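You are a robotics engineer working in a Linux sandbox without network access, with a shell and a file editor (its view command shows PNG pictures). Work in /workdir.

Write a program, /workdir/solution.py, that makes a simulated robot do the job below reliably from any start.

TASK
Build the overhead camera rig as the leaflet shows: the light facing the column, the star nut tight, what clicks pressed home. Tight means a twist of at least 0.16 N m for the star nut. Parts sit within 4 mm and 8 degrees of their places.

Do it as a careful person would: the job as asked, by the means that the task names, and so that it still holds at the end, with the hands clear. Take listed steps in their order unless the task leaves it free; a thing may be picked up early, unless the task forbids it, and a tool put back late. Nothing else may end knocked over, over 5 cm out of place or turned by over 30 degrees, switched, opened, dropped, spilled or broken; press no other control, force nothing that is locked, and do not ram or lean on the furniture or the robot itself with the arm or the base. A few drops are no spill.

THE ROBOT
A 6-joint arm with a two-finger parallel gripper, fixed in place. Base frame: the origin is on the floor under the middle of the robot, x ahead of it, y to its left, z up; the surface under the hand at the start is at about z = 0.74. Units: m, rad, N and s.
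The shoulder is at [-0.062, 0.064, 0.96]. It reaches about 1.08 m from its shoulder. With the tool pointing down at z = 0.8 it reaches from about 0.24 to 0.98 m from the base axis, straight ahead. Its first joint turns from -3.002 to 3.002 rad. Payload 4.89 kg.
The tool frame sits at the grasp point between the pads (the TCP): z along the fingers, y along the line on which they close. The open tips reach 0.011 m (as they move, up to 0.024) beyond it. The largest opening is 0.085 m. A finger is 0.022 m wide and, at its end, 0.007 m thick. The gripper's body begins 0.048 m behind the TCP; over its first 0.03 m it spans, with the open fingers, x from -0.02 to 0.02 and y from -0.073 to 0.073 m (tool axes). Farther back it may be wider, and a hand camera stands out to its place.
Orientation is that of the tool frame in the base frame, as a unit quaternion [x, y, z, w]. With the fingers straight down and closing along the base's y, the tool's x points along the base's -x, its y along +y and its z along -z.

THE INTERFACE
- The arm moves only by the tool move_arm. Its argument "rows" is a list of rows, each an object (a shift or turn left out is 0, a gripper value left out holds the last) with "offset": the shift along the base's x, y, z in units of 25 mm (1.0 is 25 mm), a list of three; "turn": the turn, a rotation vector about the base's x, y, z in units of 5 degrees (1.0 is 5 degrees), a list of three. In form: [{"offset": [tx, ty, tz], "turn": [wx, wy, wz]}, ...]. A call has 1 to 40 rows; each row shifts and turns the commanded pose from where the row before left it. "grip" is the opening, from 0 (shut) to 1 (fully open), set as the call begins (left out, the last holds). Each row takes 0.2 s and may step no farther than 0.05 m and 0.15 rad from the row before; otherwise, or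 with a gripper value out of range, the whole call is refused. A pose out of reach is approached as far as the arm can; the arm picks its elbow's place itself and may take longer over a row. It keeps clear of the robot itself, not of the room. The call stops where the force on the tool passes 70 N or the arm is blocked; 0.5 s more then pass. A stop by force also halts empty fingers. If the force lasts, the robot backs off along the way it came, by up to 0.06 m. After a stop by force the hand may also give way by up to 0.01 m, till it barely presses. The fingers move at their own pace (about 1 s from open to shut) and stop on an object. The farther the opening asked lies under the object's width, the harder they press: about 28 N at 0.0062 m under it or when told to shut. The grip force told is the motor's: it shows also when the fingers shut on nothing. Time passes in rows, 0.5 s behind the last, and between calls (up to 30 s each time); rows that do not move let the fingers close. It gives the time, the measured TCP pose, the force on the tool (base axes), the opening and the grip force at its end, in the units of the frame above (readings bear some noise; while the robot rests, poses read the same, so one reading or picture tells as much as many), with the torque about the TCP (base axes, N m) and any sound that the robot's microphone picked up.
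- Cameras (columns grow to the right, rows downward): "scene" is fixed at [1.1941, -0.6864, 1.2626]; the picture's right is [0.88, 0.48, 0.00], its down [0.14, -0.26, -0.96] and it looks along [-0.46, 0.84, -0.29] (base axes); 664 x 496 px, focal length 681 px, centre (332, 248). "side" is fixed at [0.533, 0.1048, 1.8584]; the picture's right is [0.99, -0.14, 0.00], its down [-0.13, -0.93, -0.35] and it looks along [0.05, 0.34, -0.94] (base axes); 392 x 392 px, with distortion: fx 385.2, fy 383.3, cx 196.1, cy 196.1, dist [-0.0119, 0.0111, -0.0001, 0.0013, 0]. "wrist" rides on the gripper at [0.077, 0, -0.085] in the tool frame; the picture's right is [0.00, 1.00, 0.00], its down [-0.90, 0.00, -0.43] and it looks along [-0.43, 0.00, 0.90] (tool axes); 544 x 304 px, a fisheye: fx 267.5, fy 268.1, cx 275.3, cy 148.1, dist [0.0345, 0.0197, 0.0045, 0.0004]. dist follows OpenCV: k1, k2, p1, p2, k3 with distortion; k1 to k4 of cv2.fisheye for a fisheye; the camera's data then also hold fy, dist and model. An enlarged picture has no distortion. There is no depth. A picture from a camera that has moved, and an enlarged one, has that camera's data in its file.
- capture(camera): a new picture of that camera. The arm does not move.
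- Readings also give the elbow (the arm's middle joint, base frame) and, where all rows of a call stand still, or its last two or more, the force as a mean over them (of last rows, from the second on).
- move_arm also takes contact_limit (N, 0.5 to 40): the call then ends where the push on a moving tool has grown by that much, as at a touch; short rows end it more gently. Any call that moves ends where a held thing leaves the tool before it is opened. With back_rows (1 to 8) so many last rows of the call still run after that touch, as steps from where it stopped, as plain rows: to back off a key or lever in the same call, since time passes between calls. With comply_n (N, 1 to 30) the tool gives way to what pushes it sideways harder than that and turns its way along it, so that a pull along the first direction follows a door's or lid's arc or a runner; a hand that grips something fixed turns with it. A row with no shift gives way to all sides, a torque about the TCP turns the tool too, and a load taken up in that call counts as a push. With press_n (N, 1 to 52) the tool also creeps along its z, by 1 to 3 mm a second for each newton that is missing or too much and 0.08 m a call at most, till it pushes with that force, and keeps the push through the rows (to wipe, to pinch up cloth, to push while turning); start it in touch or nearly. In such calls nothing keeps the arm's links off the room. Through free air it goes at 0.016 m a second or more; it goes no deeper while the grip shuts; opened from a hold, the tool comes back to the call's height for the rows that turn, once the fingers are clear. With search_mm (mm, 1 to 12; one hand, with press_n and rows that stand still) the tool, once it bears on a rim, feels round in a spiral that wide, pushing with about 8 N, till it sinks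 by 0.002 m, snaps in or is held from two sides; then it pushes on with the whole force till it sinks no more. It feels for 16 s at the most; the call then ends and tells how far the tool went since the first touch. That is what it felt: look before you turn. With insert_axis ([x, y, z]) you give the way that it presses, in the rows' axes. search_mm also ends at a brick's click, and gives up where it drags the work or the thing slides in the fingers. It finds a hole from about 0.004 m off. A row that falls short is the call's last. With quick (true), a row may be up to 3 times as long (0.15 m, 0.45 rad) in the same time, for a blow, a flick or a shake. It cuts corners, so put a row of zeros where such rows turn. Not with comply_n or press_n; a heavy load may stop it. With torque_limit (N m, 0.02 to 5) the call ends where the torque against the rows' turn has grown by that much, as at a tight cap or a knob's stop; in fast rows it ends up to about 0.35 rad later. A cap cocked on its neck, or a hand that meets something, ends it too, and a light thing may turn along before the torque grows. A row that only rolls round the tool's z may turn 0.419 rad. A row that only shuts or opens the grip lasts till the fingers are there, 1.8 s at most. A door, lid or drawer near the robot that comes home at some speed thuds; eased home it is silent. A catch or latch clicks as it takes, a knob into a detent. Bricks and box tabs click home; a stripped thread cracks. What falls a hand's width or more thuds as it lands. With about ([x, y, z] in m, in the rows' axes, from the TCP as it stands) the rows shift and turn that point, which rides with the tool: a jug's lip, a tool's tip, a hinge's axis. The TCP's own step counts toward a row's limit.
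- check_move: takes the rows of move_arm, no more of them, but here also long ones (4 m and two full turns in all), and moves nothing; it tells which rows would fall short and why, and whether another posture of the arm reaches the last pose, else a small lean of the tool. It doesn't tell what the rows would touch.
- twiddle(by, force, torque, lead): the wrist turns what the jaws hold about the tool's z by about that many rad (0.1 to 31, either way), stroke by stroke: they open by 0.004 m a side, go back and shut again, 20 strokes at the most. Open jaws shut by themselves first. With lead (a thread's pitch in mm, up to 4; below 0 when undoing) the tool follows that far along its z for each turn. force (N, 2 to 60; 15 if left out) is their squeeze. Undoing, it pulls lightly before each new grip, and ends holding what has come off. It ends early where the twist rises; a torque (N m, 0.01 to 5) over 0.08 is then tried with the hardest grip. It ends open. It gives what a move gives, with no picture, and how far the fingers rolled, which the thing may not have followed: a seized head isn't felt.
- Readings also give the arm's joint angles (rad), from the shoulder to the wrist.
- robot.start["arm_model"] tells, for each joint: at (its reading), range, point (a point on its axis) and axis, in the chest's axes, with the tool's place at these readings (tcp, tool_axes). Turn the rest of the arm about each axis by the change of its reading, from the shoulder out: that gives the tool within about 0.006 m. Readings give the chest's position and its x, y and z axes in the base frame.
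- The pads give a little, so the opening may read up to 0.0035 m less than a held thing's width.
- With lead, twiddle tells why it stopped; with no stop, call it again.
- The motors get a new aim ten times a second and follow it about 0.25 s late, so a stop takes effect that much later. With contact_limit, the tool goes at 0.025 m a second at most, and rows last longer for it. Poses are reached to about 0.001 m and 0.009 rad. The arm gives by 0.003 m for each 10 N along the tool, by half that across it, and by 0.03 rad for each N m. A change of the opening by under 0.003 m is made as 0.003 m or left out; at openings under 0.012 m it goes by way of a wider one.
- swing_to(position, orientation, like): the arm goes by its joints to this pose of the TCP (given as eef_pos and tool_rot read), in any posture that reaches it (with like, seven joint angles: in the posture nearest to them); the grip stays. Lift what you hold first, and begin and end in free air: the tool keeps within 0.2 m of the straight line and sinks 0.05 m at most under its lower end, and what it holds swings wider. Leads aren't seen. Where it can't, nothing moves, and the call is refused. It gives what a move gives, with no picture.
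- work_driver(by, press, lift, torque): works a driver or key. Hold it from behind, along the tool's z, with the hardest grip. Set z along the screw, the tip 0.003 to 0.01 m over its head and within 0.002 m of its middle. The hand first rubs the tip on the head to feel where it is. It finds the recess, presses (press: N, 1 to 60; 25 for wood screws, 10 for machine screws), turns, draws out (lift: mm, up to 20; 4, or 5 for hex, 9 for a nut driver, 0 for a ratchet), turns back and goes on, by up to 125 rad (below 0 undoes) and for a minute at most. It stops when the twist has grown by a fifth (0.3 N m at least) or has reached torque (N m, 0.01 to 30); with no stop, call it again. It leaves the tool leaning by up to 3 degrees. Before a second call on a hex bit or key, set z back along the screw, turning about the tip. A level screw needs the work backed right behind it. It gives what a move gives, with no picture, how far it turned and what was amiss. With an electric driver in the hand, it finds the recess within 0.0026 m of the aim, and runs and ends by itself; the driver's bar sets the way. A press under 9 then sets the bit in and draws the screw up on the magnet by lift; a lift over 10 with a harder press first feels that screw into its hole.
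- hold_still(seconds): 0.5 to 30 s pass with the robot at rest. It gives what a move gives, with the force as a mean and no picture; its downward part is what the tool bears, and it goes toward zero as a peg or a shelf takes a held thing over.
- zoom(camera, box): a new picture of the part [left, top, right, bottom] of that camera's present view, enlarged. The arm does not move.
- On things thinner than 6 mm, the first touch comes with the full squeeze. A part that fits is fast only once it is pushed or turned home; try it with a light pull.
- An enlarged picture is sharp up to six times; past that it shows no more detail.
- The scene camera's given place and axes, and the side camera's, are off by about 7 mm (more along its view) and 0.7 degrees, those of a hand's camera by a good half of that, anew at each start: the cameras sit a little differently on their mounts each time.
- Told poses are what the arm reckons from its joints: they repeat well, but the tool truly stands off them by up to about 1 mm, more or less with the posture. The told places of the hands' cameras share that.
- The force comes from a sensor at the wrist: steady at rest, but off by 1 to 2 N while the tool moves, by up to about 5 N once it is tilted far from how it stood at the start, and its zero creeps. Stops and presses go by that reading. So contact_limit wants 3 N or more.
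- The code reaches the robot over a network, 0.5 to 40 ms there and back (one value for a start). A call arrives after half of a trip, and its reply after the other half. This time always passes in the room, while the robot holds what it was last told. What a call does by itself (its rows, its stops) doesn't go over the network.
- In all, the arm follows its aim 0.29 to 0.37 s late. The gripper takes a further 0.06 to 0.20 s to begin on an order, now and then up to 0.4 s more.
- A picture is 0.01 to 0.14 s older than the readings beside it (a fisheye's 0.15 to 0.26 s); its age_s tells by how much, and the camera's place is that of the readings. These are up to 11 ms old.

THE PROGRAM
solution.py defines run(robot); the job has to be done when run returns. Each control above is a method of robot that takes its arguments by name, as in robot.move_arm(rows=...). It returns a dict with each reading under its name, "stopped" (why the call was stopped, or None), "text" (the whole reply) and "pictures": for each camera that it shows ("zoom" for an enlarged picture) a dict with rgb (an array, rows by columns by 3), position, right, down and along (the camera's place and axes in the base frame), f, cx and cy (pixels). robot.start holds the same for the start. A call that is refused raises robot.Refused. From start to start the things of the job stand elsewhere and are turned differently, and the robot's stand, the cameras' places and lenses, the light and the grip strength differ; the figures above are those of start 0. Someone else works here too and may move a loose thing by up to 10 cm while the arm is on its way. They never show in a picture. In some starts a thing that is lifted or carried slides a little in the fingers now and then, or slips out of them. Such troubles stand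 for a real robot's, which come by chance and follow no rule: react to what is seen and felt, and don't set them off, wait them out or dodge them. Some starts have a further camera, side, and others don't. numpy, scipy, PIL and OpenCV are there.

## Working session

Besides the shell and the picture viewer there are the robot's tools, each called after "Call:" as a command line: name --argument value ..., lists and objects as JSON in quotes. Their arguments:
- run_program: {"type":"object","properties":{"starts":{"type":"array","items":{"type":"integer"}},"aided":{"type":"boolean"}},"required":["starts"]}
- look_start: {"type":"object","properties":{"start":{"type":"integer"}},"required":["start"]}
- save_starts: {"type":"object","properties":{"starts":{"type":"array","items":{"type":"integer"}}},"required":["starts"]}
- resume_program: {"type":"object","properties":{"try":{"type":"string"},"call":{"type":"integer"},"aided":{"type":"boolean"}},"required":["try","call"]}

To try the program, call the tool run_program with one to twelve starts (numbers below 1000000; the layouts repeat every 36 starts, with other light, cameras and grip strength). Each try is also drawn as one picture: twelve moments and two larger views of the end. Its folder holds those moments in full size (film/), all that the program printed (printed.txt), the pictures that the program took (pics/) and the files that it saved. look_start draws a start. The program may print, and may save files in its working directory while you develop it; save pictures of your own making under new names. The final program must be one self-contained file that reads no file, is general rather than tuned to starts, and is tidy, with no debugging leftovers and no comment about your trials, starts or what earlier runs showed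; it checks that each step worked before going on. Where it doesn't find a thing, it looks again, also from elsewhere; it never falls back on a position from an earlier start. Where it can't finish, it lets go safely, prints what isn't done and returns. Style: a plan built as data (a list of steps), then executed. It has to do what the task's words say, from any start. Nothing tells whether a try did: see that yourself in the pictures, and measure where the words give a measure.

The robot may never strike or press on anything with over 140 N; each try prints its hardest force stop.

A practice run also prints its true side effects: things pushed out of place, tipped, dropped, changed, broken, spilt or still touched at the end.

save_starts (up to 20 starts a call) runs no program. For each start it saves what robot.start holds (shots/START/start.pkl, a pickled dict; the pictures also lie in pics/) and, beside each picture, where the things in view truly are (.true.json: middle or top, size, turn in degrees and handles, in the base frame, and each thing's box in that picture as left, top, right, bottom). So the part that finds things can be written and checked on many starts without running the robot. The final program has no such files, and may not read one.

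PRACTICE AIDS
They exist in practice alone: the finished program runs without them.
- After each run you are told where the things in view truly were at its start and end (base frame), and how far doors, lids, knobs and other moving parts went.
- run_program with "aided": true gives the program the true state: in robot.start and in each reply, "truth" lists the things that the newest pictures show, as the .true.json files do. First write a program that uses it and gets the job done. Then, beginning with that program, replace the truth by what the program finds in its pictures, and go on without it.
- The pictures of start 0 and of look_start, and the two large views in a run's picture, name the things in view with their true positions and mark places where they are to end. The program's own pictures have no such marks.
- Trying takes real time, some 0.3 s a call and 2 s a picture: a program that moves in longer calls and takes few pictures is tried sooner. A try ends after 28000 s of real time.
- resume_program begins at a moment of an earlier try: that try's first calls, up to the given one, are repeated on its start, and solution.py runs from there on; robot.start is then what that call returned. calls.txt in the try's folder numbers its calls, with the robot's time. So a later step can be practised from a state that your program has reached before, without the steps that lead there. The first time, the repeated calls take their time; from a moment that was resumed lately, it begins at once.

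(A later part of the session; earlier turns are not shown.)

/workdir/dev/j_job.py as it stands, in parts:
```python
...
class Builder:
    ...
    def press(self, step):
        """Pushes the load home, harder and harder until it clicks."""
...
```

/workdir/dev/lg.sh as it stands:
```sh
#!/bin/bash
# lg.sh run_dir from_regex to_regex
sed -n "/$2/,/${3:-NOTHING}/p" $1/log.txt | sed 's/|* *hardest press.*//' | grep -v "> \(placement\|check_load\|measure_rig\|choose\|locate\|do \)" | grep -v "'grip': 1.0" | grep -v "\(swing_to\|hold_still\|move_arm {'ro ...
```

```bash
cd /workdir && W=230 dev/lg.sh runs/017_start0 "> advance black" "> advance counter" | grep -v "swing_to\|'rows': 1, 'grip'" | head -150
```

```text
 53.1 > advance black column #40
 53.1 > measure_seat black column #40
 91.2 fit 4 stand [12, 13] q=0.75 n=254 moved [-0.11 -0.72 1.11] [-0.2 -0.48 -0.24] at [654.58 507.33 763.16] tilt 0.6
 91.2 measure_seat True
 102.5 fit 5 black column [14, 15] q=0.82 n=228 moved [-0.46 0.06 -0.5] [-0.1 0. 1.31] at [424.83 766.8 806.29] tilt 0.1
 102.5 fit 6 black column [14, 15] q=0.78 n=228 moved [-0.14 -0.1 0.35] [0.01 -0. -0.03] at [424.69 766.69 806.64] tilt 0.1
 102.5 transfer black column 0.17 w 0.022 z [0.26 0. -0.97] at [-2.28 0. 84.5] q [0.98 0.9 1.15 2.31 1.62 0.19] stop None
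 102.5 > take black column #56
 106.3 #58 {'rows': 4, 'contact_limit': 8} [455.2 735.3 896.4] F [0.1 0.7 -0.7] M [-0.07, 0.0, -0.02] w 0.0357 0.0 
 110.3 fit 7 black column [14, 15, 16] q=0.75 n=380 moved [0.52 -0.52 0.23] [0.06 0.03 -0.05] at [425.2 766.18 806.88] tilt 0.1
 110.3 fit 8 black column [16] q=0.66 n=152 moved [-0.22 -0.22 -0.01] [-0.28 0.34 -0.07] at [424.99 765.95 806.87] tilt 0.4
 115.5 #64 {'rows': 16, 'contact_limit': 6} [423.5 764. 833.8] F [0.1 -0.4 0.] M [0.07, 0.01, 0.02] w 0.0357 0.1 
 118.6 #66 {'rows': 6, 'contact_limit': 15} [423.3 764. 859.] F [0.2 -0.1 -1.8] M [0.03, 0.01, -0.01] w 0.0221 28.3 
 119.7 fit 9 black column [17] q=0.83 n=88 moved [0. -0. -0.] [0. 0. 0.] at [425.11 764.72 833.25] tilt 0.7
 119.7 load moved [0.58 -0.95 -1.58] [-0.79 -0.04 0.1]
 119.7 > insert black column #68
 123.9 #71 {'rows': 3, 'contact_limit': 8} [594.6 584.6 877.5] F [0.1 0.1 -1.] M [0.0, 0.02, 0.0] w 0.0221 28.1 
 124.9 fit 10 black column [18] q=0.71 n=88 moved [-0. 0. 0.] [-0. -0. 0.] at [596.94 585.16 852.51] tilt 0.5
 124.9 load moved [-0.12 0.35 -0.22] [0.02 0.04 -0.29]
 124.9 fit 11 stand [18] q=0.76 n=166 moved [-0.65 0.31 0.1] [-0.21 0.48 0.15] at [653.93 507.64 763.26] tilt 0.5
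 129.7 #76 {'rows': 10, 'contact_limit': 4} [594.8 584.2 861.1] F [0.5 0. -1.2] M [0.01, 0.07, 0.03] w 0.0221 28.1 
 129.7 height 19.2 []
 129.7 > press black column #76
 132.6 #77 {'rows': 11, 'contact_limit': 4} [594.7 584.2 844.9] F [0.3 -0.4 0.3] M [0.03, 0.03, 0.02] w 0.0221 28.5 stopped in row 11: the force on the tool changed by as much as was asked 
 134.1 #78 {'rows': 4, 'press_n': 6.0} [594.7 584.2 844.8] F [-0.4 -1.2 5.4] M [0.02, 0.11, 0.03] w 0.0221 27.9 
 135.6 #79 {'rows': 4, 'press_n': 10.0} [594.7 584.2 844.7] F [-1.2 -1.6 9.1] M [-0.03, 0.13, 0.03] w 0.0221 27.7 
 137.0 #80 {'rows': 4, 'press_n': 14.0} [594.6 584.3 844.6] F [-2. -2.2 14.3] M [-0.04, 0.15, 0.03] w 0.0221 27.5 
 138.5 #81 {'rows': 4, 'press_n': 18.0} [595. 584.5 844.] F [-3.3 -5.7 18.7] M [0.21, 0.03, 0.05] w 0.0221 27.6 heard: snap
 138.5 height 2.1 ['snap']
 151.7 > sits black column #91
 151.7 fit 12 stand [19, 20] q=0.68 n=196 moved [0.56 0.87 -0.11] [0.03 -0.04 0.12] at [654.49 508.51 763.16] tilt 0.4
 151.7 fit 13 black column [19, 20] q=0.70 n=281 moved [-0.02 0.09 0.78] [0.35 0.04 -0.15] at [597.34 584.95 817.29] tilt 0.1
 151.7 sits True [0.44 0.78 0.35 0.15]
 151.7 > advance silver column #91
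 151.7 > measure_seat silver column #91
 157.1 fit 14 black column [21, 22] q=0.68 n=195 moved [0.61 0.17 0.01] [0.08 -0.03 0.23] at [597.95 585.12 817.31] tilt 0.0
 157.1 measure_seat True
 164.9 fit 15 silver column [23, 24] q=0.63 n=299 moved [-0.93 0.33 0.61] [-0.13 -0.22 0.22] at [495.12 696.31 799.1] tilt 0.2
 164.9 fit 16 silver column [23, 24] q=0.58 n=300 moved [-0.18 0.06 0.19] [-0.01 0.03 0.01] at [494.94 696.37 799.29] tilt 0.2
 164.9 transfer silver column 0.21 w 0.022 z [0.26 0. -0.97] at [-2.28 0. 56.5] q [0.85 0.87 1.29 2.43 1.59 0.06] stop None
 164.9 > take silver column #105
 168.7 #107 {'rows': 3, 'contact_limit': 8} [468.3 691.3 882.5] F [-0.1 0. -1.1] M [0.03, -0.05, -0.01] w 0.0363 0.0 
 172.6 fit 17 silver column [23, 24, 25] q=0.57 n=457 moved [0.69 -1.34 -0.3] [0.05 0.09 -0.02] at [495.63 695.03 798.99] tilt 0.1
 172.6 fit 18 silver column [25] q=0.54 n=158 moved [-0.27 -0.29 0.24] [-0.08 0.16 0.05] at [495.37 694.75 799.23] tilt 0.2
 178.1 #112 {'rows': 19, 'contact_limit': 6} [493.8 693.1 804.1] F [0.5 0. 0.2] M [-0.02, 0.06, 0.01] w 0.0363 0.1 
 181.3 #114 {'rows': 6, 'contact_limit': 15} [493.7 693.3 829.9] F [0.2 -0.3 -1.9] M [0.06, 0.01, 0.0] w 0.0221 27.6 
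 182.3 fit 19 silver column [26] q=0.57 n=71 moved [0. -0. -0.] [0. 0. 0.] at [496.14 694.23 824.16] tilt 0.4
 182.3 load moved [0.35 -1. 0.24] [-0.41 -0.36 -0.12]
 182.3 > insert silver column #116
 187.8 #119 {'rows': 2, 'contact_limit': 8} [596.1 584.9 941.3] F [-0.1 0. -1.2] M [0.01, -0.02, -0.01] w 0.0221 27.8 
 188.8 fit 20 silver column [27] q=0.70 n=74 moved [-0. 0. 0.] [-0. -0. -0.] at [598.72 585.84 935.65] tilt 0.1
 188.8 load moved [-0.28 0.29 0.18] [0.04 0.07 0.01]
 188.8 fit 21 black column [27] q=0.65 n=102 moved [-0.37 -0.97 -0.65] [0.12 -0.13 -0.05] at [597.58 584.15 816.66] tilt 0.2
 193.1 #124 {'rows': 10, 'contact_limit': 4} [594.5 583.5 927.4] F [0.4 0. -1.5] M [0.02, 0.03, 0.01] w 0.0221 28.3 stopped in row 8: the force on the tool changed by as much as was asked 
 211.4 #125 {'rows': 3, 'press_n': 9, 'search_mm': 4} [594.5 580.9 910.1] F [-2. 6.4 5.6] M [0.25, -0.02, 0.04] w 0.0221 27.8 the tool went since the first touch: [0.0001, -0.0023, -0.0005]
 211.4 height 0.9 []
 211.4 > press silver column #125
 212.9 #126 {'rows': 4, 'press_n': 6.0} [594.4 580.9 910.1] F [-2.1 6. 5.6] M [0.28, -0.01, 0.05] w 0.0221 27.9 
 214.4 #127 {'rows': 4, 'press_n': 10.0} [594.5 581. 910.] F [-3.6 3.9 9.] M [0.2, 0.04, 0.05] w 0.0221 27.8 
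 215.9 #128 {'rows': 4, 'press_n': 14.0} [594.5 580.9 909.8] F [-4.3 3. 13.9] M [0.22, 0.07, 0.07] w 0.0221 27.6 
 217.4 #129 {'rows': 4, 'press_n': 18.0} [594. 581. 909.] F [-5.3 2.8 18.3] M [0.04, 0.06, 0.08] w 0.0221 27.9 heard: snap
 217.4 height -0.2 ['snap']
 228.9 > sits silver column #138
 228.9 fit 22 black column [28, 29] q=0.74 n=70 moved [-1.06 0.14 -0.17] [0.08 0.07 -0.02] at [596.52 584.3 816.49] tilt 0.2
 228.9 fit 23 silver column [28, 29] q=0.64 n=308 moved [-0.11 0.38 0.19] [-0.33 0.08 -0.32] at [596.25 584.39 903.68] tilt 0.1
 228.9 sits True [0.21 0.19 0.34 0.32]
 228.9 > advance boom #138
 228.9 > measure_seat boom #138
 235.1 fit 24 silver column [30, 31] q=0.67 n=250 moved [0.73 0.58 0.52] [0.06 0.04 -0.23] at [596.98 584.97 904.2] tilt 0.1
 235.1 measure_seat True
 241.5 fit 25 boom [32, 33] q=0.65 n=288 moved [0.27 0.91 -0.1] [0.27 -0.54 0.02] at [347.8 618.5 775.4] tilt 0.7
 241.5 fit 26 boom [32, 33] q=0.60 n=290 moved [0.09 0.02 0.04] [-0.02 0.07 -0.02] at [347.87 618.51 775.44] tilt 0.7
 241.5 transfer boom 1.48 w 0.032 z [0. 0. -1.] at [0. 0. 27.15] q [0.99 0.73 1.56 2.3 1.58 1.77] stop None
 241.5 > take boom #150
 247.9 fit 27 boom [32, 33, 34] q=0.64 n=497 moved [-0.82 -0.01 0.35] [-0.35 0.22 0.05] at [347.04 618.5 775.79] tilt 0.4
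 247.9 fit 28 boom [34] q=0.68 n=194 moved [-0.02 0.07 -0.01] [-0.23 0.06 0.01] at [347.02 618.57 775.77] tilt 0.4
 251.0 #156 {'rows': 7, 'contact_limit': 6} [322.5 642.8 776.5] F [0.6 0. 0.1] M [0.0, 0.09, 0.02] w 0.0465 0.0 
 254.4 #158 {'rows': 6, 'contact_limit': 15} [322.3 642.7 801.5] F [0.7 0.1 -2.6] M [0.05, 0.15, 0.0] w 0.032 28.2 
 255.4 fit 29 boom [35] q=0.76 n=230 moved [0. 0. 0.] [-0. 0. 0.] at [347.19 618.92 801.16] tilt 0.4
 255.4 load moved [0.11 0.61 -0.45] [0.34 -0.21 -0.19]
 255.4 > insert boom #160
 259.6 fit 30 boom [36] q=0.74 n=230 moved [0. 0. -0.] [-0. 0. -0.] at [616.82 557.83 991.21] tilt 0.1
 259.6 load moved [0.25 0.12 -0.09] [0.06 0.02 -0.01]
 259.6 fit 31 silver column [36] q=0.00 n=0 moved [0. 0. 0.] [-0. -0. -0.] at [596.98 584.97 904.2] tilt 0.1
 264.5 #167 {'rows': 10, 'contact_limit': 4} [596.6 584.6 975.3] F [0.5 0. -1.6] M [0.09, 0.12, 0.01] w 0.032 27.8 
 264.5 height 28.6 []
 264.5 > press boom #167
 268.5 #168 {'rows': 15, 'contact_limit': 4} [595.9 584.8 947.1] F [0.5 0. 0.3] M [0.04, 0.1, 0.03] w 0.032 27.5 stopped in row 15: the force on the tool changed by as much as was asked 
 269.9 #169 {'rows': 4, 'press_n': 6.0} [596. 584.8 947.] F [0.3 -0.2 3.9] M [0.0, 0.11, 0.02] w 0.032 28.0 
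 271.4 #170 {'rows': 4, 'press_n': 10.0} [596. 584.8 947.] F [-0.4 -0.5 7.6] M [-0.05, 0.07, 0.02] w 0.032 27.9 
 272.9 #171 {'rows': 4, 'press_n': 14.0} [596. 584.9 947.] F [-1. -1. 13.2] M [-0.08, 0.15, 0.03] w 0.032 28.0 
 274.4 #172 {'rows': 4, 'press_n': 18.0} [596.1 584.9 947.] F [-1.5 -1.4 16.7] M [-0.09, 0.17, 0.04] w 0.032 27.9 
 275.9 #173 {'rows': 4, 'press_n': 22.0} [596.1 584.9 946.9] F [-2. -1.8 20.3] M [-0.09, 0.17, 0.03] w 0.032 27.9 
 277.4 #174 {'rows': 4, 'press_n': 26.0} [596.1 585. 943.5] F [-2.3 -2.1 21.3] M [-0.09, 0.19, 0.02] w 0.032 27.9 
 278.9 #175 {'rows': 4, 'press_n': 30.0} [596.2 584.9 937.2] F [-2.4 -2.1 22.2] M [-0.1, 0.17, 0.04] w 0.032 27.8 
 280.4 #176 {'rows': 4, 'press_n': 34.0} [596.1 585.1 927.7] F [-2.4 -2.5 21.2] M [-0.02, 0.16, 0.03] w 0.0315 28.0 
 280.4 height -19.0 []
 287.5 #180 {'rows': 5, 'contact_limit': 8} [587.2 572.6 964.6] F [0.7 0.3 -0.7] M [-0.04, 0.1, 0.01] w 0.078 0.1 
 293.9 > sits boom #187
 293.9 fit 32 silver column [37, 38] q=0.33 n=135 moved [0.31 -0.29 -0.21] [-0.25 0.1 0.24] at [597.29 584.69 903.99] tilt 0.4
 293.9 fit 33 boom [37, 38] q=0.66 n=338 moved [1.28 -0.93 -1.48] [2.37 2.24 0.22] at [618.44 556.73 944.76] tilt 3.2
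 293.9 sits True [0.17 0.49 3.26 0.21]
 293.9 > advance star nut #187
 293.9 > measure_seat star nut #187
 302.2 fit 34 silver column [39, 40] q=0.56 n=130 moved [-0.44 -1.1 -0.63] [-0.21 0.12 0.18] at [596.54 583.87 903.56] tilt 0.3
 302.2 measure_seat True
 311.0 fit 35 star nut [41, 42] q=0.84 n=365 moved [-0.52 0.1 0.54] [1.28 -0.73 -0.15] at [394.35 730.59 758.61] tilt 0.6
 311.0 fit 36 star nut [41, 42] q=0.81 n=365 moved [-0.1 0.01 0.12] [-0.03 0.04 0.01] at [394.25 730.6 758.73] tilt 0.5
 311.0 transfer star nut 0.91 w 0.033 z [0. 0. -1.] at [0. 0. 31.06] q [0.98 0.95 1.12 2.08 1.57 0.43] stop None
 311.0 > take star nut #201
 316.1 fit 37 star nut [41, 42, 43] q=0.81 n=560 moved [0.01 -0.76 -0.06] [-0.09 -0.02 0.] at [394.26 729.85 758.67] tilt 0.5
 316.1 fit 38 star nut [43] q=0.78 n=196 moved [-0.01 -0.03 0.03] [-0.08 -0.13 -0.01] at [394.26 729.82 758.7] tilt 0.6
 319.2 #207 {'rows': 7, 'contact_limit': 6} [393.8 730.4 779.4] F [0.8 0.2 0.5] M [-0.03, 0.1, 0.02] w 0.0467 0.0 
 322.4 #209 {'rows': 6, 'contact_limit': 15} [393.6 729.9 804.1] F [0.3 0.2 -0.7] M [-0.03, 0.04, 0.01] w 0.0329 28.0 
 323.4 fit 39 star nut [44] q=0.78 n=125 moved [0. 0. 0.] [-0. -0. 0.] at [394.29 729.61 783.75] tilt 0.7
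 323.4 load moved [-0.28 0.02 -0.37] [0.17 -0.21 -0.2]
 323.4 > insert star nut #211
 328.7 #214 {'rows': 3, 'contact_limit': 8} [597.4 585.3 994.6] F [0.3 0. -0.1] M [0.03, 0.04, 0.03] w 0.0329 28.0 
 329.7 fit 40 star nut [45] q=0.46 n=125 moved [0. 0. -0.] [-0. 0. -0.] at [597.36 585.7 974.25] tilt 0.6
 329.7 load moved [0.39 0.83 0.19] [0.18 -0.02 0.04]
 329.7 fit 41 silver column [45] q=0.10 n=11 moved [-0.25 0.02 0.26] [-0. -0.02 0.] at [596.29 583.89 903.82] tilt 0.3
 334.5 #219 {'rows': 10, 'contact_limit': 4} [596.4 583.9 977.7] F [0.6 0.3 -0.2] M [-0.03, 0.08, 0.02] w 0.0329 27.6 
 334.5 height 8.6 []
 334.5 > press star nut #219
 335.6 #220 {'rows': 5, 'contact_limit': 4} [596.3 584.1 976.1] F [0.1 0.1 0.3] M [0.02, 0.01, 0.02] w 0.0329 27.7 stopped in row 3: the force on the tool changed by as much as was asked 
 335.6 height 7.0 []
 335.6 > screw star nut #220
 337.3 #221 {'rows': 3, 'torque_limit': 0.08} [596.3 584.2 976.] F [0. -0.2 0.3] M [-0.01, 0.06, 0.05] w 0.0329 27.9 
 337.3 total 0.6089999999999998 2.211 -2.4611805 2.2149863333333335
 348.3 #225 {'rows': 14, 'torque_limit': 0.08} [596.2 584.3 975.3] F [-1.5 2.1 0.1] M [0.06, 0.05, 0.05] w 0.0329 27.5 
 348.3 total 4.808 2.22 -2.4611805 2.2149863333333335
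 360.5 #229 {'rows': 14, 'torque_limit': 0.08} [595.9 584.5 975.5] F [-0.1 2.2 -0.7] M [0.2, 0.26, 0.04] w 0.0329 27.6 
 360.5 total 8.997 2.217 -2.4611805 2.2149863333333335
 371.3 #233 {'rows': 14, 'torque_limit': 0.08} [596.1 584.7 975.7] F [-0.7 2.1 0.3] M [0.19, 0.17, 0.06] w 0.0329 27.4 
 371.3 total 13.186 2.215 -2.4611805 2.2149863333333335
 381.9 #237 {'rows': 14, 'torque_limit': 0.08} [596.1 584.6 975.5] F [-0.9 2.5 0.3] M [0.04, 0.39, 0.06] w 0.0329 28.1 
 381.9 total 17.378 2.218 -2.4611805 2.2149863333333335
 392.9 #241 {'rows': 14, 'torque_limit': 0.08} [596.3 584.8 975.5] F [-2.3 1.8 0.3] M [0.05, 0.38, 0.05] w 0.0329 28.2 
 392.9 total 21.569 2.217 -2.4611805 2.2149863333333335
 402.7 #245 {'rows': 14, 'torque_limit': 0.08} [596. 584.8 975.7] F [-0.5 2.8 0.1] M [0.1, 0.34, 0.06] w 0.0329 27.8 
 402.7 total 25.758 2.215 -2.4611805 2.2149863333333335
 413.4 #249 {'rows': 14, 'torque_limit': 0.08} [596. 584.4 975.4] F [-1.1 2.9 0.] M [0.1, 0.35, 0.05] w 0.0329 27.9 
 413.4 total 29.947 2.217 -2.4611805 2.2149863333333335
 423.4 #253 {'rows': 14, 'torque_limit': 0.08} [596. 584.6 975.5] F [-0.8 2.4 0.2] M [-0.02, 0.22, 0.07] w 0.0329 27.6 
 423.4 total 34.138 2.215 -2.4611805 2.2149863333333335
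 436.9 #257 {'rows': 33, 'torque_limit': 0.08} [595.6 584.4 975.5] F [-0.7 0.1 0.4] M [0.04, 0.04, -0.02] w 0.0329 28.0 stopped in row 21: the torque grew by the amount asked 
 436.9 total 36.501 0.389 -2.4611805 2.2149863333333335
 437.8 tq 0.435 [0.08 0.06 0.09]
 438.7 tq 0.48 [0.08 0.07 0.08]
 439.6 tq 0.534 [0.03 0.1 0.07]
```

View /workdir/runs/017_start0/film.png

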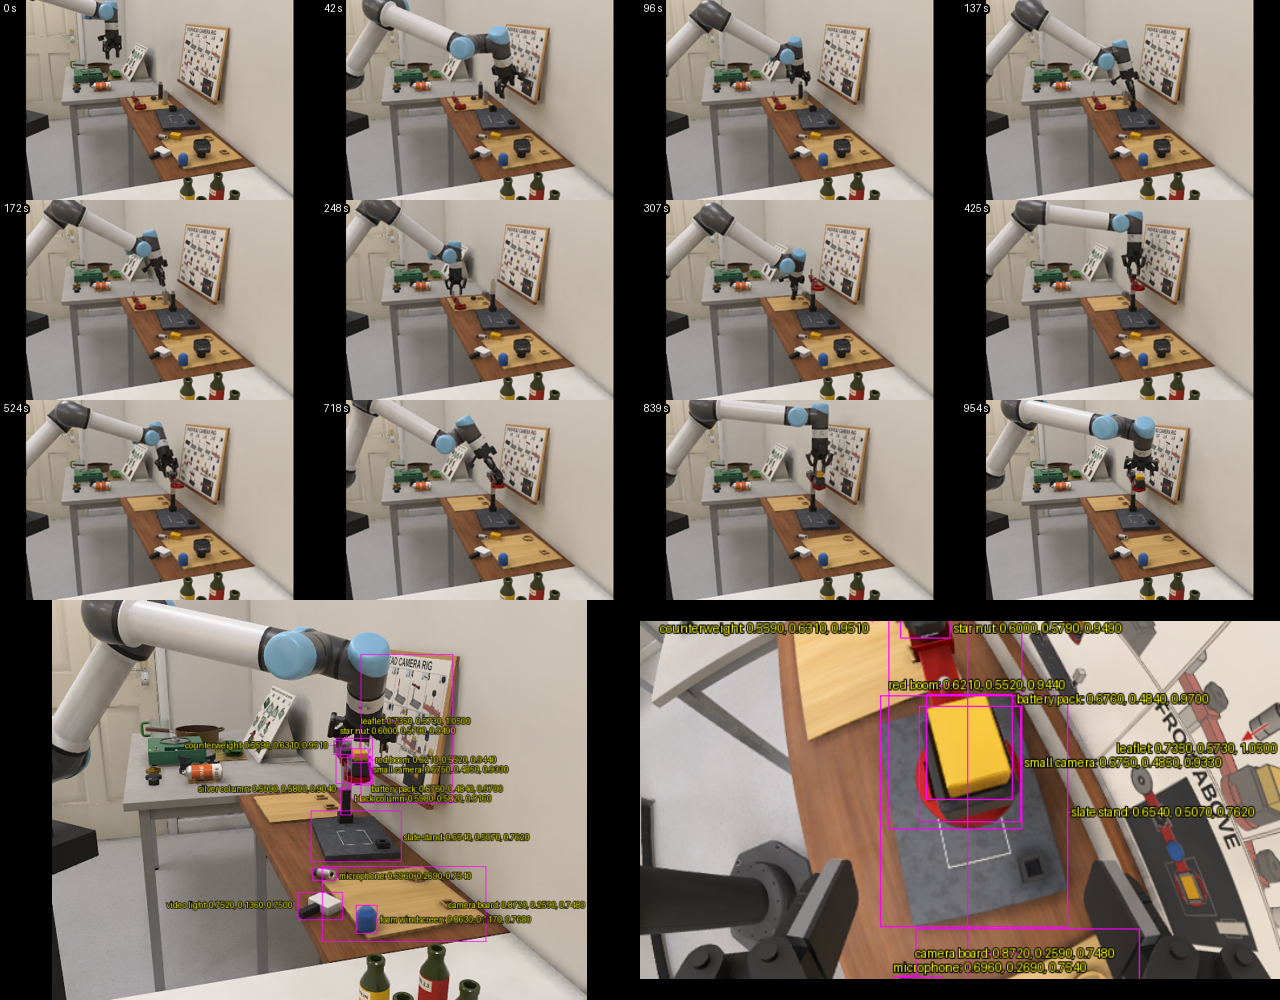

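```bash
cd /workdir && cat > dev/lg.sh <<'E'
#!/bin/bash
# lg.sh run_dir from_regex to_regex
sed -n "/$2/,/${3:-NOTHING}/p" $1/log.txt | sed 's/|* *hardest press.*//' | grep -v "'rows': 1, 'grip'\|> measure_seat\|measure_seat True\|> sits" | grep -v "\(swing_to\|hold_still\|move_arm {'rows': [0-9]*\(, 'contact_limit': \(8\|15\|6\)\)\?}\).* w [0-9.]* [0-9.]* *$" | sed "s/move_arm //; s/  */ /g; s/\[ /[/g; s/ \]/]/g; s/'//g; s/rows: //; s/stopped in row \([0-9]*\): the \(force\|torque\).*was asked/STOP\1/; s/stopped in row \([0-9]*\): the torque grew by the amount asked/TSTOP\1/; s/contact_limit/cl/; s/\.0* / /g; s/, /,/g" | cut -c1-${W:-200}
E
dev/lg.sh runs/017_start0 "^ 436.9 total" | grep -v "fit .* q=0.[5-9].*XXX" | head -130
```

```text
 436.9 total 36.501 0.389 -2.4611805 2.2149863333333335
 437.8 tq 0.435 [0.08 0.06 0.09]
 438.7 tq 0.48 [0.08 0.07 0.08]
 439.6 tq 0.534 [0.03 0.1 0.07]
 440.5 tq 0.581 [0.03 0.06 0.07]
 441.4 tq 0.634 [0.03 0.06 0.08]
 442.2 tq 0.679 [0.04 0.04 0.09]
 443.1 tq 0.73 [0.06 0.05 0.06]
 444 tq 0.782 [0.03 0.06 0.08]
 444.9 tq 0.833 [0.01 0.08 0.06]
 445.8 tq 0.883 [0.07 0.06 0.07]
 446.7 tq 0.927 [0.11 0.07 0.08]
 447.6 tq 0.983 [0.17 0.11 0.08]
 448.5 tq 1.033 [0.07 0.15 0.08]
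 449.4 tq 1.079 [0.03 0.12 0.08]
 460.8 fit 42 silver column [46,47] q=0.42 n=27 moved [-0.01 0.07 0.16] [0.14 -0.05 0.12] at [596.53 583.94 903.72] tilt 0.2
 460.8 fit 43 star nut [46,47] q=0.26 n=394 moved [0.37 0.7 0.66] [0.04 -1.14 2.32] at [597.01 584.8 949.22] tilt 1.0
 460.8 fit 44 star nut [46,47] q=0.80 n=388 moved [0.05 0.38 1.51] [0.35 -0.24 9.6] at [596.7 584.48 950.08] tilt 0.1
 460.8 fit 45 star nut [46,47] q=0.80 n=389 moved [0.05 0.38 1.51] [0.37 -0.27 -10.32] at [596.7 584.49 950.08] tilt 0.1
 460.8 sits True [0.45 1.51 0.45 0.]
 460.8 > advance counterweight #281
 468.9 fit 46 boom [48,49] q=0.74 n=280 moved [-1.12 -0.14 -0.32] [-0.98 -1.17 -0.82] at [617.32 556.58 944.44] tilt 1.7
 468.9 > locate counterweight #288
 478.8 fit 47 counterweight [50,51] q=0.73 n=335 moved [0.9 -0.02 0.12] [-1.75 0.25 -2.24] at [413.35 858.65 759.67] tilt 12.5
 478.8 fit 48 counterweight [50,51] q=0.72 n=337 moved [0.12 -0.14 0.21] [-0.16 -0.02 -0.5] at [413.48 858.51 759.88] tilt 12.7
 478.8 transfer counterweight 0.83 w 0.0475 z [0.13 0.48 -0.87] at [-1.45 -5.43 24.73] q [1.06 1.18 0.79 2.25 1.67 0.29] stop None
 478.8 > take counterweight #296
 486.3 fit 49 counterweight [50,51,52] q=0.71 n=503 moved [-1.5 -0.74 -0.49] [-0.11 -0.08 -0.63] at [411.97 857.76 759.39] tilt 12.7
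 486.3 fit 50 counterweight [52] q=0.66 n=166 moved [-0.12 -0.13 0.14] [-0.16 -0.11 -0.84] at [411.85 857.63 759.53] tilt 12.7
 495.1 fit 51 counterweight [53] q=0.73 n=111 moved [0 -0 -0.] [0 0 -0.] at [413.44 856.77 784.06] tilt 12.6
 495.1 load moved [-0.57 -1.55 0.] [-0.17 -0.08 0.09]
 495.1 > insert counterweight #307
 503.3 fit 52 counterweight [54] q=0.85 n=111 moved [0 0 -0.] [-0 0 0.] at [560.53 637.45 998.01] tilt 1.5
 503.3 load moved [0.61 1.05 0.19] [0.2 -0.11 -0.13]
 503.3 fit 53 boom [54] q=0.60 n=86 moved [0.11 -0.1 0.4] [-0.28 -0.2 -0.01] at [617.43 556.48 944.84] tilt 1.4
 508 #316 {10,cl: 4} [554.3 639.3 996.2] F [-0.4 -0.4 -2.5] M [0.13,0.03,0.08] w 0.0465 27.4 STOP10 
 512.7 #317 {3,press_n: 9,search_mm: 4} [552.9 641.7 956.8] F [0 -0.9 -1.4] M [0.09,0.06,0.08] w 0.0465 27.8 stopped in row 3: it sank and bears again,or is held from two sides the tool went since the
 512.7 height -3.3 []
 512.7 > press counterweight #317
 514.2 #318 {4,press_n: 6.0} [552.7 641.8 956.6] F [-0.4 -0.6 2.3] M [0.0,0.03,0.09] w 0.0465 27.6 
 515.7 #319 {4,press_n: 10.0} [552.6 641.8 956.3] F [-0.6 -0.9 6.] M [-0.09,0.03,0.09] w 0.0465 27.8 
 517.2 #320 {4,press_n: 14.0} [552.2 641.7 956.1] F [-0.8 -1.5 11.2] M [-0.2,-0.01,0.11] w 0.0465 27.9 
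 518.7 #321 {4,press_n: 18.0} [552 641.6 955.8] F [-0.9 -1.9 14.5] M [-0.27,-0.01,0.12] w 0.0465 28.2 
 520.2 #322 {4,press_n: 22.0} [551 643.6 953.3] F [-4 1.6 14.5] M [-0.27,0.03,0.01] w 0.0465 27.7 heard: pop
 521.7 #323 {4,press_n: 26.0} [551.3 643.4 947.3] F [-3.4 2.2 15.5] M [-0.34,0.0,-0.01] w 0.0465 28.2 
 521.7 height -12.8 [pop]
 534.9 fit 54 boom [55,56] q=0.42 n=79 moved [-2.19 0.71 -1.36] [-0.04 -1.17 -1.37] at [615.23 557.19 943.47] tilt 1.1
 534.9 fit 55 counterweight [55,56] q=0.79 n=331 moved [-0.03 -0.41 0.32] [-2.48 -0.89 1.08] at [558.68 639.25 945.93] tilt 1.9
 534.9 sits True [1.02 0.34 2.62 0.03]
 534.9 > advance camera #332
 543.1 fit 56 boom [57,58] q=0.24 n=263 moved [2.8 -0.2 2.8] [0.54 0.32 -0.53] at [618.04 556.99 946.28] tilt 1.6
 543.1 > measure_stand #339
 554.8 fit 57 stand [59,60] q=0.76 n=399 moved [-0.33 -0.32 0.24] [-0.02 0.04 0.13] at [654.18 508.02 762.24] tilt 0.0
 554.8 fit 58 stand [59,60] q=0.76 n=399 moved [-0.01 0.05 0.24] [-0.02 0.04 -0.] at [654.18 508.02 762.24] tilt 0.0
 554.8 fit 59 stand [59,60] q=0.46 n=394 moved [0.54 -0.69 0.07] [-0.04 -0 0.02] at [643.41 522.26 762.07] tilt 0.0
 562.8 fit 60 boom [61,62] q=0.17 n=264 moved [2.6 1.37 4.26] [0.64 0.15 -1.38] at [617.72 556.67 947.23] tilt 2.1
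 562.8 measure_seat False
 562.8 ! Setback in advance the boom is not in its place
 562.8 > recover #356
 562.8 > advance boom #356
 569.5 fit 61 silver column [63,64] q=0.60 n=91 moved [0.48 1.72 -0.08] [-0.2 -0.29 -0.25] at [596.78 583.96 903.2] tilt 0.1
 569.5 > locate boom #362
 575.5 fit 62 boom [65,66] q=0.62 n=264 moved [1.85 2.08 4.15] [-2.89 -0.58 0.73] at [616.97 557.38 947.12] tilt 1.7
 575.5 fit 63 boom [65,66] q=0.53 n=268 moved [-0.01 -0.03 0.06] [0.12 -0.21 -0.01] at [617.03 557.44 947.11] tilt 1.8
 575.5 transfer boom 1.07 w 0.024 z [-0.26 0 -0.97] at [35.25 0 15.41] q [0.54 0.75 1.07 1.79 1.34 -1.65] stop None
 575.5 > take boom #368
 582.3 fit 64 boom [65,66,67] q=0.56 n=403 moved [-0.25 -0.54 -0.14] [0.12 -0.21 -0.02] at [616.78 556.89 946.97] tilt 1.8
 582.3 fit 65 boom [67] q=0.57 n=136 moved [-0.05 -0.04 -0.04] [0.12 -0.31 -0.03] at [616.73 556.85 946.93] tilt 1.8
 587.9 > press boom #375
 589.4 #376 {4,press_n: 6.0} [617.4 555.4 935.] F [-0.4 -0.2 5.8] M [0.06,0.21,0.12] w 0.0239 28.2 
 590.9 #377 {4,press_n: 10.0} [617.5 555.4 934.2] F [-0.8 -0.5 9.2] M [0.18,0.32,0.16] w 0.0239 28.1 
 592.4 #378 {4,press_n: 14.0} [617.7 555.1 933.8] F [-1.4 -0.6 13.8] M [0.13,0.3,0.16] w 0.0239 27.6 
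 593.9 #379 {4,press_n: 18.0} [617.8 555 933.6] F [-1.6 -0.9 17.2] M [0.13,0.31,0.18] w 0.0239 27.5 
 595.4 #380 {4,press_n: 22.0} [617.8 555.2 932.6] F [-2.4 -0.5 22.2] M [0.06,0.26,0.23] w 0.0239 27.9 
 596.9 #381 {4,press_n: 26.0} [617.7 555.1 929.8] F [-2.4 -0.8 23.2] M [-0.02,0.2,0.22] w 0.0237 28.3 
 598.4 #382 {4,press_n: 30.0} [618 555 921.8] F [-2.6 -1.7 20.7] M [0.01,0.24,0.24] w 0.0237 26.9 
 599.8 #383 {4,press_n: 34.0} [618.2 555.2 910.5] F [-2.8 -3.2 20.] M [0.05,0.07,0.23] w 0.0244 26.9 
 599.8 height -24 []
 613.1 fit 66 silver column [68,69] q=0.19 n=133 moved [-0.72 1.62 0.17] [-0.28 -0.19 -0.01] at [596.06 585.58 903.38] tilt 0.4
 613.1 fit 67 boom [68,69] q=0.54 n=249 moved [-0.31 0.57 1.63] [-1.37 -0.67 -0.21] at [616.62 557.23 946.9] tilt 1.6
 613.1 sits True [0.11 0.76 1.52 0.2]
 613.1 > advance camera #392
 620.4 fit 68 boom [70,71] q=0.60 n=281 moved [0.1 0.86 0.42] [-0.5 0.19 0.16] at [616.72 558.1 947.31] tilt 2.0
 620.4 > locate camera #398
 627.4 fit 69 camera [72,73] q=0.57 n=365 moved [-0.52 0.53 -0.48] [1.08 0.67 0.78] at [902.58 202.63 781.53] tilt 1.0
 627.4 fit 70 camera [72,73] q=0.48 n=368 moved [0.06 -0.16 -0.01] [-0.23 -0.18 -0.1] at [902.59 202.24 779.51] tilt 2.0
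 627.4 transfer camera 0.39 w 0.054 z [0 0 -1.] at [0 0 53.08] q [0.09 1.1 0.75 1.86 1.6 0.98] stop None
 627.4 > take camera #405
 633.2 fit 71 camera [72,73,74] q=0.50 n=552 moved [-0.4 -0.18 -0.26] [0.26 0.29 -0.04] at [902.2 202.07 779.25] tilt 1.7
 633.2 fit 72 camera [74] q=0.52 n=185 moved [0.01 -0.06 -0.14] [0.06 0.07 0.] at [902.2 202.01 779.11] tilt 1.6
 641.8 fit 73 camera [75] q=0.60 n=251 moved [0 0 0.] [0 -0 -0.] at [902.12 202.27 803.91] tilt 0.9
 641.8 load moved [-0.07 0.23 -0.16] [-0.46 0.68 0.22]
 641.8 > insert camera #416
 649.7 fit 74 camera [76] q=0.56 n=250 moved [0 -0 0.] [-0 0 0.] at [668.78 489.65 979.1] tilt 1.8
 649.7 load moved [-0.33 -0.76 0.22] [-0.31 0.12 -0.27]
 649.7 fit 75 boom [76] q=0.45 n=71 moved [-0.52 -0.98 0.2] [-0.14 -0.12 -0.03] at [616.2 557.11 947.51] tilt 2.2
 654.6 #424 {10,cl: 4} [665.9 489.3 983.5] F [0.8 -0.1 -1.1] M [0.04,0.12,0.03] w 0.0541 27.2 
 654.6 height 17.3 []
 654.6 > press camera #424
 657.3 #425 {10,cl: 4} [665.7 487.9 965.4] F [0.4 -0.3 -0.1] M [0.08,0.02,0.03] w 0.0541 28.2 
 658.8 #426 {4,press_n: 6.0} [666.1 487.8 962.3] F [0.9 -0.7 1.6] M [0.13,0.08,0.03] w 0.0541 27.6 
 660.2 #427 {4,press_n: 10.0} [666.2 488.1 959.] F [0.2 -0.4 4.9] M [0.2,0.11,0.04] w 0.0541 27.3 
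 661.7 #428 {4,press_n: 14.0} [666.3 488.4 957.1] F [-0.4 -1 10.1] M [0.36,0.07,0.08] w 0.0541 28.5 
 663.2 #429 {4,press_n: 18.0} [666.1 487.9 956.2] F [1 -1.7 16.7] M [0.53,0.16,0.03] w 0.0541 27.3 
 665.5 #430 {4,press_n: 22.0} [666.9 487.5 953.] F [1.9 -2.1 18.4] M [0.5,0.32,0.05] w 0.0552 27.9 
 667 #431 {4,press_n: 26.0} [667 487.4 952.5] F [1.5 -3 23.7] M [0.6,0.46,0.08] w 0.0557 28.1 
 667 height -13.7 []
 677.8 fit 76 boom [77,78] q=0.36 n=200 moved [2.28 0.28 -3.02] [0.92 0.81 -0.64] at [618.49 557.39 944.48] tilt 1.2
 677.8 fit 77 camera [77,78] q=0.35 n=258 moved [1.07 0.06 -1.71] [0.05 0.14 -0.52] at [668.31 487.75 942.92] tilt 2.1
 677.8 sits False [6.52 -3.52 7.39 0.93]
 677.8 ! Setback in advance the camera does not sit
 677.8 > recover #440
 677.8 > advance camera #440
 686.1 fit 78 boom [79,80] q=0.51 n=158 moved [1.09 0.52 -2.53] [1.22 0.66 -0.06] at [617.3 557.63 944.98] tilt 0.9
 686.1 > locate camera #447
 692.7 fit 79 camera [81,82] q=0.61 n=310 moved [-0 -1.6 -0.98] [-5.07 -1.25 -0.58] at [668.47 488.32 939.8] tilt 1.9
 692.7 fit 80 camera [81,82] q=0.44 n=309 moved [-0.39 -1.17 0.38] [-2.23 0.74 -0.55] at [671.9 492 940.48] tilt 10.2
 692.7 transfer camera 0.43 w 0.054 z [0 0 -1.] at [0 0 53.08] q [0.49 0.64 1.24 2.05 1.54 -0.15] stop None
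 692.7 > take camera #453
 698.3 fit 81 camera [81,82,83] q=0.45 n=492 moved [-1.04 -1.18 -0.08] [-2.1 1.42 -0.19] at [670.86 490.81 940.4] tilt 7.8
 698.3 fit 82 camera [83] q=0.41 n=159 moved [-0.23 -0.21 0.09] [-0.35 0.28 -0.14] at [670.63 490.6 940.49] tilt 7.4
 707.3 fit 83 camera [84] q=0.52 n=205 moved [-0 0 0.] [0 0 -0.] at [666.78 487.95 980.03] tilt 25.9
 707.3 load moved [3.95 -0.08 -7.04] [-0.43 33.68 0.11]
 707.3 > insert camera #464
 712.9 fit 84 camera [85] q=0.57 n=117 moved [0 -0 0.] [0 0 -0.] at [673.49 492.4 974.51] tilt 0.8
 712.9 load moved [-4.64 -0.04 4.14] [0.25 -0.1 0.21]
 718.6 fit 85 camera [86] q=0.55 n=120 moved [0 -0 -0.] [0 0 -0.] at [668.12 488.36 975.92] tilt 1.0
 718.6 load moved [0.01 -0.02 -0.39] [0.13 -0 0.17]
 718.6 fit 86 boom [86] q=0.31 n=99 moved [0.42 0.3 1.55] [-0.17 -0.22 0.06] at [617.71 557.93 946.53] tilt 1.1
 723.5 #477 {10,cl: 4} [660 481.6 976.4] F [-0.3 -0.4 -0.6] M [0.05,-0.08,0.0] w 0.0541 28.2 STOP10 heard: pop
```

```bash
cd /workdir && for s in 2 4; do echo == $s; dev/lg.sh runs/017_start$s "> screw" "> advance counter" | grep -v "fit\|total" | cut -c1-150| awk '/tq/{printf "%s %s; ", $3, $NF; next} {print}' | head -42; done
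```

```text
== 2
 395.1 > screw star nut #255
 397 #256 {6,torque_limit: 0.08} [462.2 537 971.8] F [3.7 3.6 -1.] M [0.13,-0.28,0.04] w 0.0328 38.5 
 409.4 #260 {18,torque_limit: 0.08} [461.7 536.6 971.] F [-0.4 -2.6 -0.2] M [-0.12,0.07,0.03] w 0.0328 39.5 
 419.6 #264 {18,torque_limit: 0.08} [461.5 536.3 971.3] F [2 -0.3 -0.2] M [-0.02,-0.05,0.02] w 0.0328 39.3 
 431.9 #268 {18,torque_limit: 0.08} [461.8 536.3 970.8] F [-1.7 -2.7 0.4] M [-0.09,-0.33,0.01] w 0.0328 39.4 
 446 #272 {18,torque_limit: 0.08} [462.2 536.6 970.7] F [0 0 -2.5] M [-0.01,0.0,0.01] w 0.0328 38.5 
 458.4 #276 {18,torque_limit: 0.08} [462.4 536.8 970.9] F [-0.3 -0.1 0.5] M [0.01,-0.04,0.03] w 0.0328 38.7 
 470.1 #280 {18,torque_limit: 0.08} [462.1 536.5 971.1] F [0.2 0.4 -0.3] M [-0.03,0.04,0.03] w 0.0328 39 
 485.3 #284 {40,torque_limit: 0.08} [461.9 536.9 970.5] F [-0.2 0.1 -0.5] M [0.01,0.0,-0.14] w 0.0328 38.4 TSTOP36 heard: pop
 486.2 #285 {1} [461.9 537 970.5] F [0 -0.3 0.1] M [0.05,-0.01,0.17] w 0.0328 38.9 heard: snap
2.129 0.17]; 2.178 0.21];  487.9 #287 {1} [462 537 970.5] F [0.6 -0.3 0.2] M [0.06,0.01,0.03] w 0.0328 39.2 heard: pop
2.231 0.03]; 2.276 0.22];  489.7 #289 {1} [461.9 537.1 970.5] F [0.4 -0.4 0.2] M [0.06,0.04,0.25] w 0.0328 38.9 heard: snap
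2.325 0.25]; 2.375 0.28];  491.4 #291 {1} [461.9 537.1 970.5] F [0.3 -0.1 0.] M [0.02,0.02,0.31] w 0.0328 39.3 heard: pop
2.426 0.31]; 2.473 0.31]; 2.519 0.44];  501.9 sits False [5.85 1.32 2.15 0.]
 501.9 ! Setback in advance the star nut does not sit
 501.9 > recover #302
 501.9 > advance star nut #302
 510.3 > measure_stand #309
 526.3 > locate star nut #323
 532.1 transfer star nut 0.96 w 0.033 z [0 0 -1.] at [0 0 31.06] q [0.7 0.45 1.47 1.92 1.53 1.41] stop None
 532.1 > take star nut #329
 536.8 ! Setback in take the star nut has moved
 536.8 ! Setback in advance the star nut has moved
 536.8 > recover #333
 536.8 > advance star nut #333
 545.4 > locate star nut #340
 551.5 transfer star nut 0.82 w 0.033 z [0 0 -1.] at [0 0 27.06] q [0.7 0.45 1.47 1.91 1.52 1.41] stop None
 551.5 > take star nut #346
 556.7 ! Setback in take the star nut has moved
 556.7 ! Setback in advance the star nut has moved
== 4
 301.7 > screw star nut #216
 302.9 #217 {3,torque_limit: 0.08} [570.6 465.9 973.4] F [4.5 3.3 0.2] M [0.15,-0.01,0.03] w 0.0328 41.8 
 313.6 #221 {15,torque_limit: 0.08} [571.3 463.2 972.7] F [2.9 -5.1 0.9] M [-0.11,-0.55,0.01] w 0.0328 42 
 324.6 #225 {14,torque_limit: 0.08} [570.6 463.2 973.1] F [2.7 -5.4 0.4] M [-0.25,-0.05,-0.02] w 0.0328 42.1 
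 333.6 #229 {14,torque_limit: 0.08} [570.7 463.7 972.6] F [1.1 -5.3 0.1] M [-0.32,0.17,0.01] w 0.0328 41.9 
 344.9 #233 {14,torque_limit: 0.08} [570.2 464.6 972.5] F [3.6 -1.4 0.5] M [-0.18,0.32,-0.06] w 0.0328 42.1 
 355.9 #237 {14,torque_limit: 0.08} [570.4 464.3 972.6] F [2.9 -1.1 0.5] M [-0.27,0.3,0.02] w 0.0328 41.9 
 366.7 #241 {14,torque_limit: 0.08} [570.5 464.7 972.8] F [2.9 -1.9 0.5] M [-0.13,0.24,0.05] w 0.0328 42.1 
 377.5 #245 {14,torque_limit: 0.08} [570.5 464.7 972.7] F [3.8 -1.5 0.4] M [-0.21,0.3,0.02] w 0.0328 41.6 
 394.7 #249 {33,torque_limit: 0.08} [570.7 464.7 972.8] F [3.9 1 0.4] M [-0.01,0.28,0.0] w 0.0328 42 
 410.1 #253 {33,torque_limit: 0.08} [571.2 465 972.8] F [0.8 0.8 0.4] M [-0.05,-0.03,-0.11] w 0.0328 41.8 TSTOP27 
1.021 0.11]; 1.072 0.15]; 1.124 0.1];  413.5 #257 {1} [571.3 465 972.6] F [0.2 0 0.9] M [-0.01,-0.02,0.06] w 0.0328 41.6 heard: pop
1.18 0.06];  414.4 #258 {1} [571.2 465 972.6] F [0.2 0.1 0.9] M [-0.03,0.18,0.21] w 0.0328 41.7 heard: snap
1.218 0.21]; 1.269 0.26];  416 #260 {1} [571.1 465 972.5] F [-0.2 0.4 0.8] M [-0.07,0.15,0.3] w 0.0328 42.2 heard: pop
1.318 0.3]; 1.374 0.29]; 1.421 0.29]; 1.457 0.62];  428.9 sits False [7.05 0.18 1.9 0.]
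 428.9 ! Setback in advance the star nut does not sit
 428.9 > recover #273
 428.9 > advance star nut #273
 435.7 > measure_stand #280
 453 > locate star nut #296
 459.3 transfer star nut 1.09 w 0.033 z [0 0 -1.] at [0 0 31.06] q [0.52 0.5 1.39 1.89 1.54 0.31] stop None
 459.3 > take star nut #302
 469.7 > press star nut #310
 470.9 #311 {2,cl: 4} [575 459.1 970.] F [0.1 -0.1 0.9] M [0.0,-0.02,-0.02] w 0.0328 41.9 STOP2 
 470.9 height 2.6 []
 470.9 > screw star nut #311
 471.6 #312 {7,torque_limit: 0.08} [575 459.6 969.9] F [0.4 1.8 0.8] M [-0.03,0.02,-0.17] w 0.0332 41 TSTOP2 
0.351 0.28]; 0.391 0.77];  483 sits True [0.67 2.81 0.78 0.]
 483 > advance counterweight #323
```

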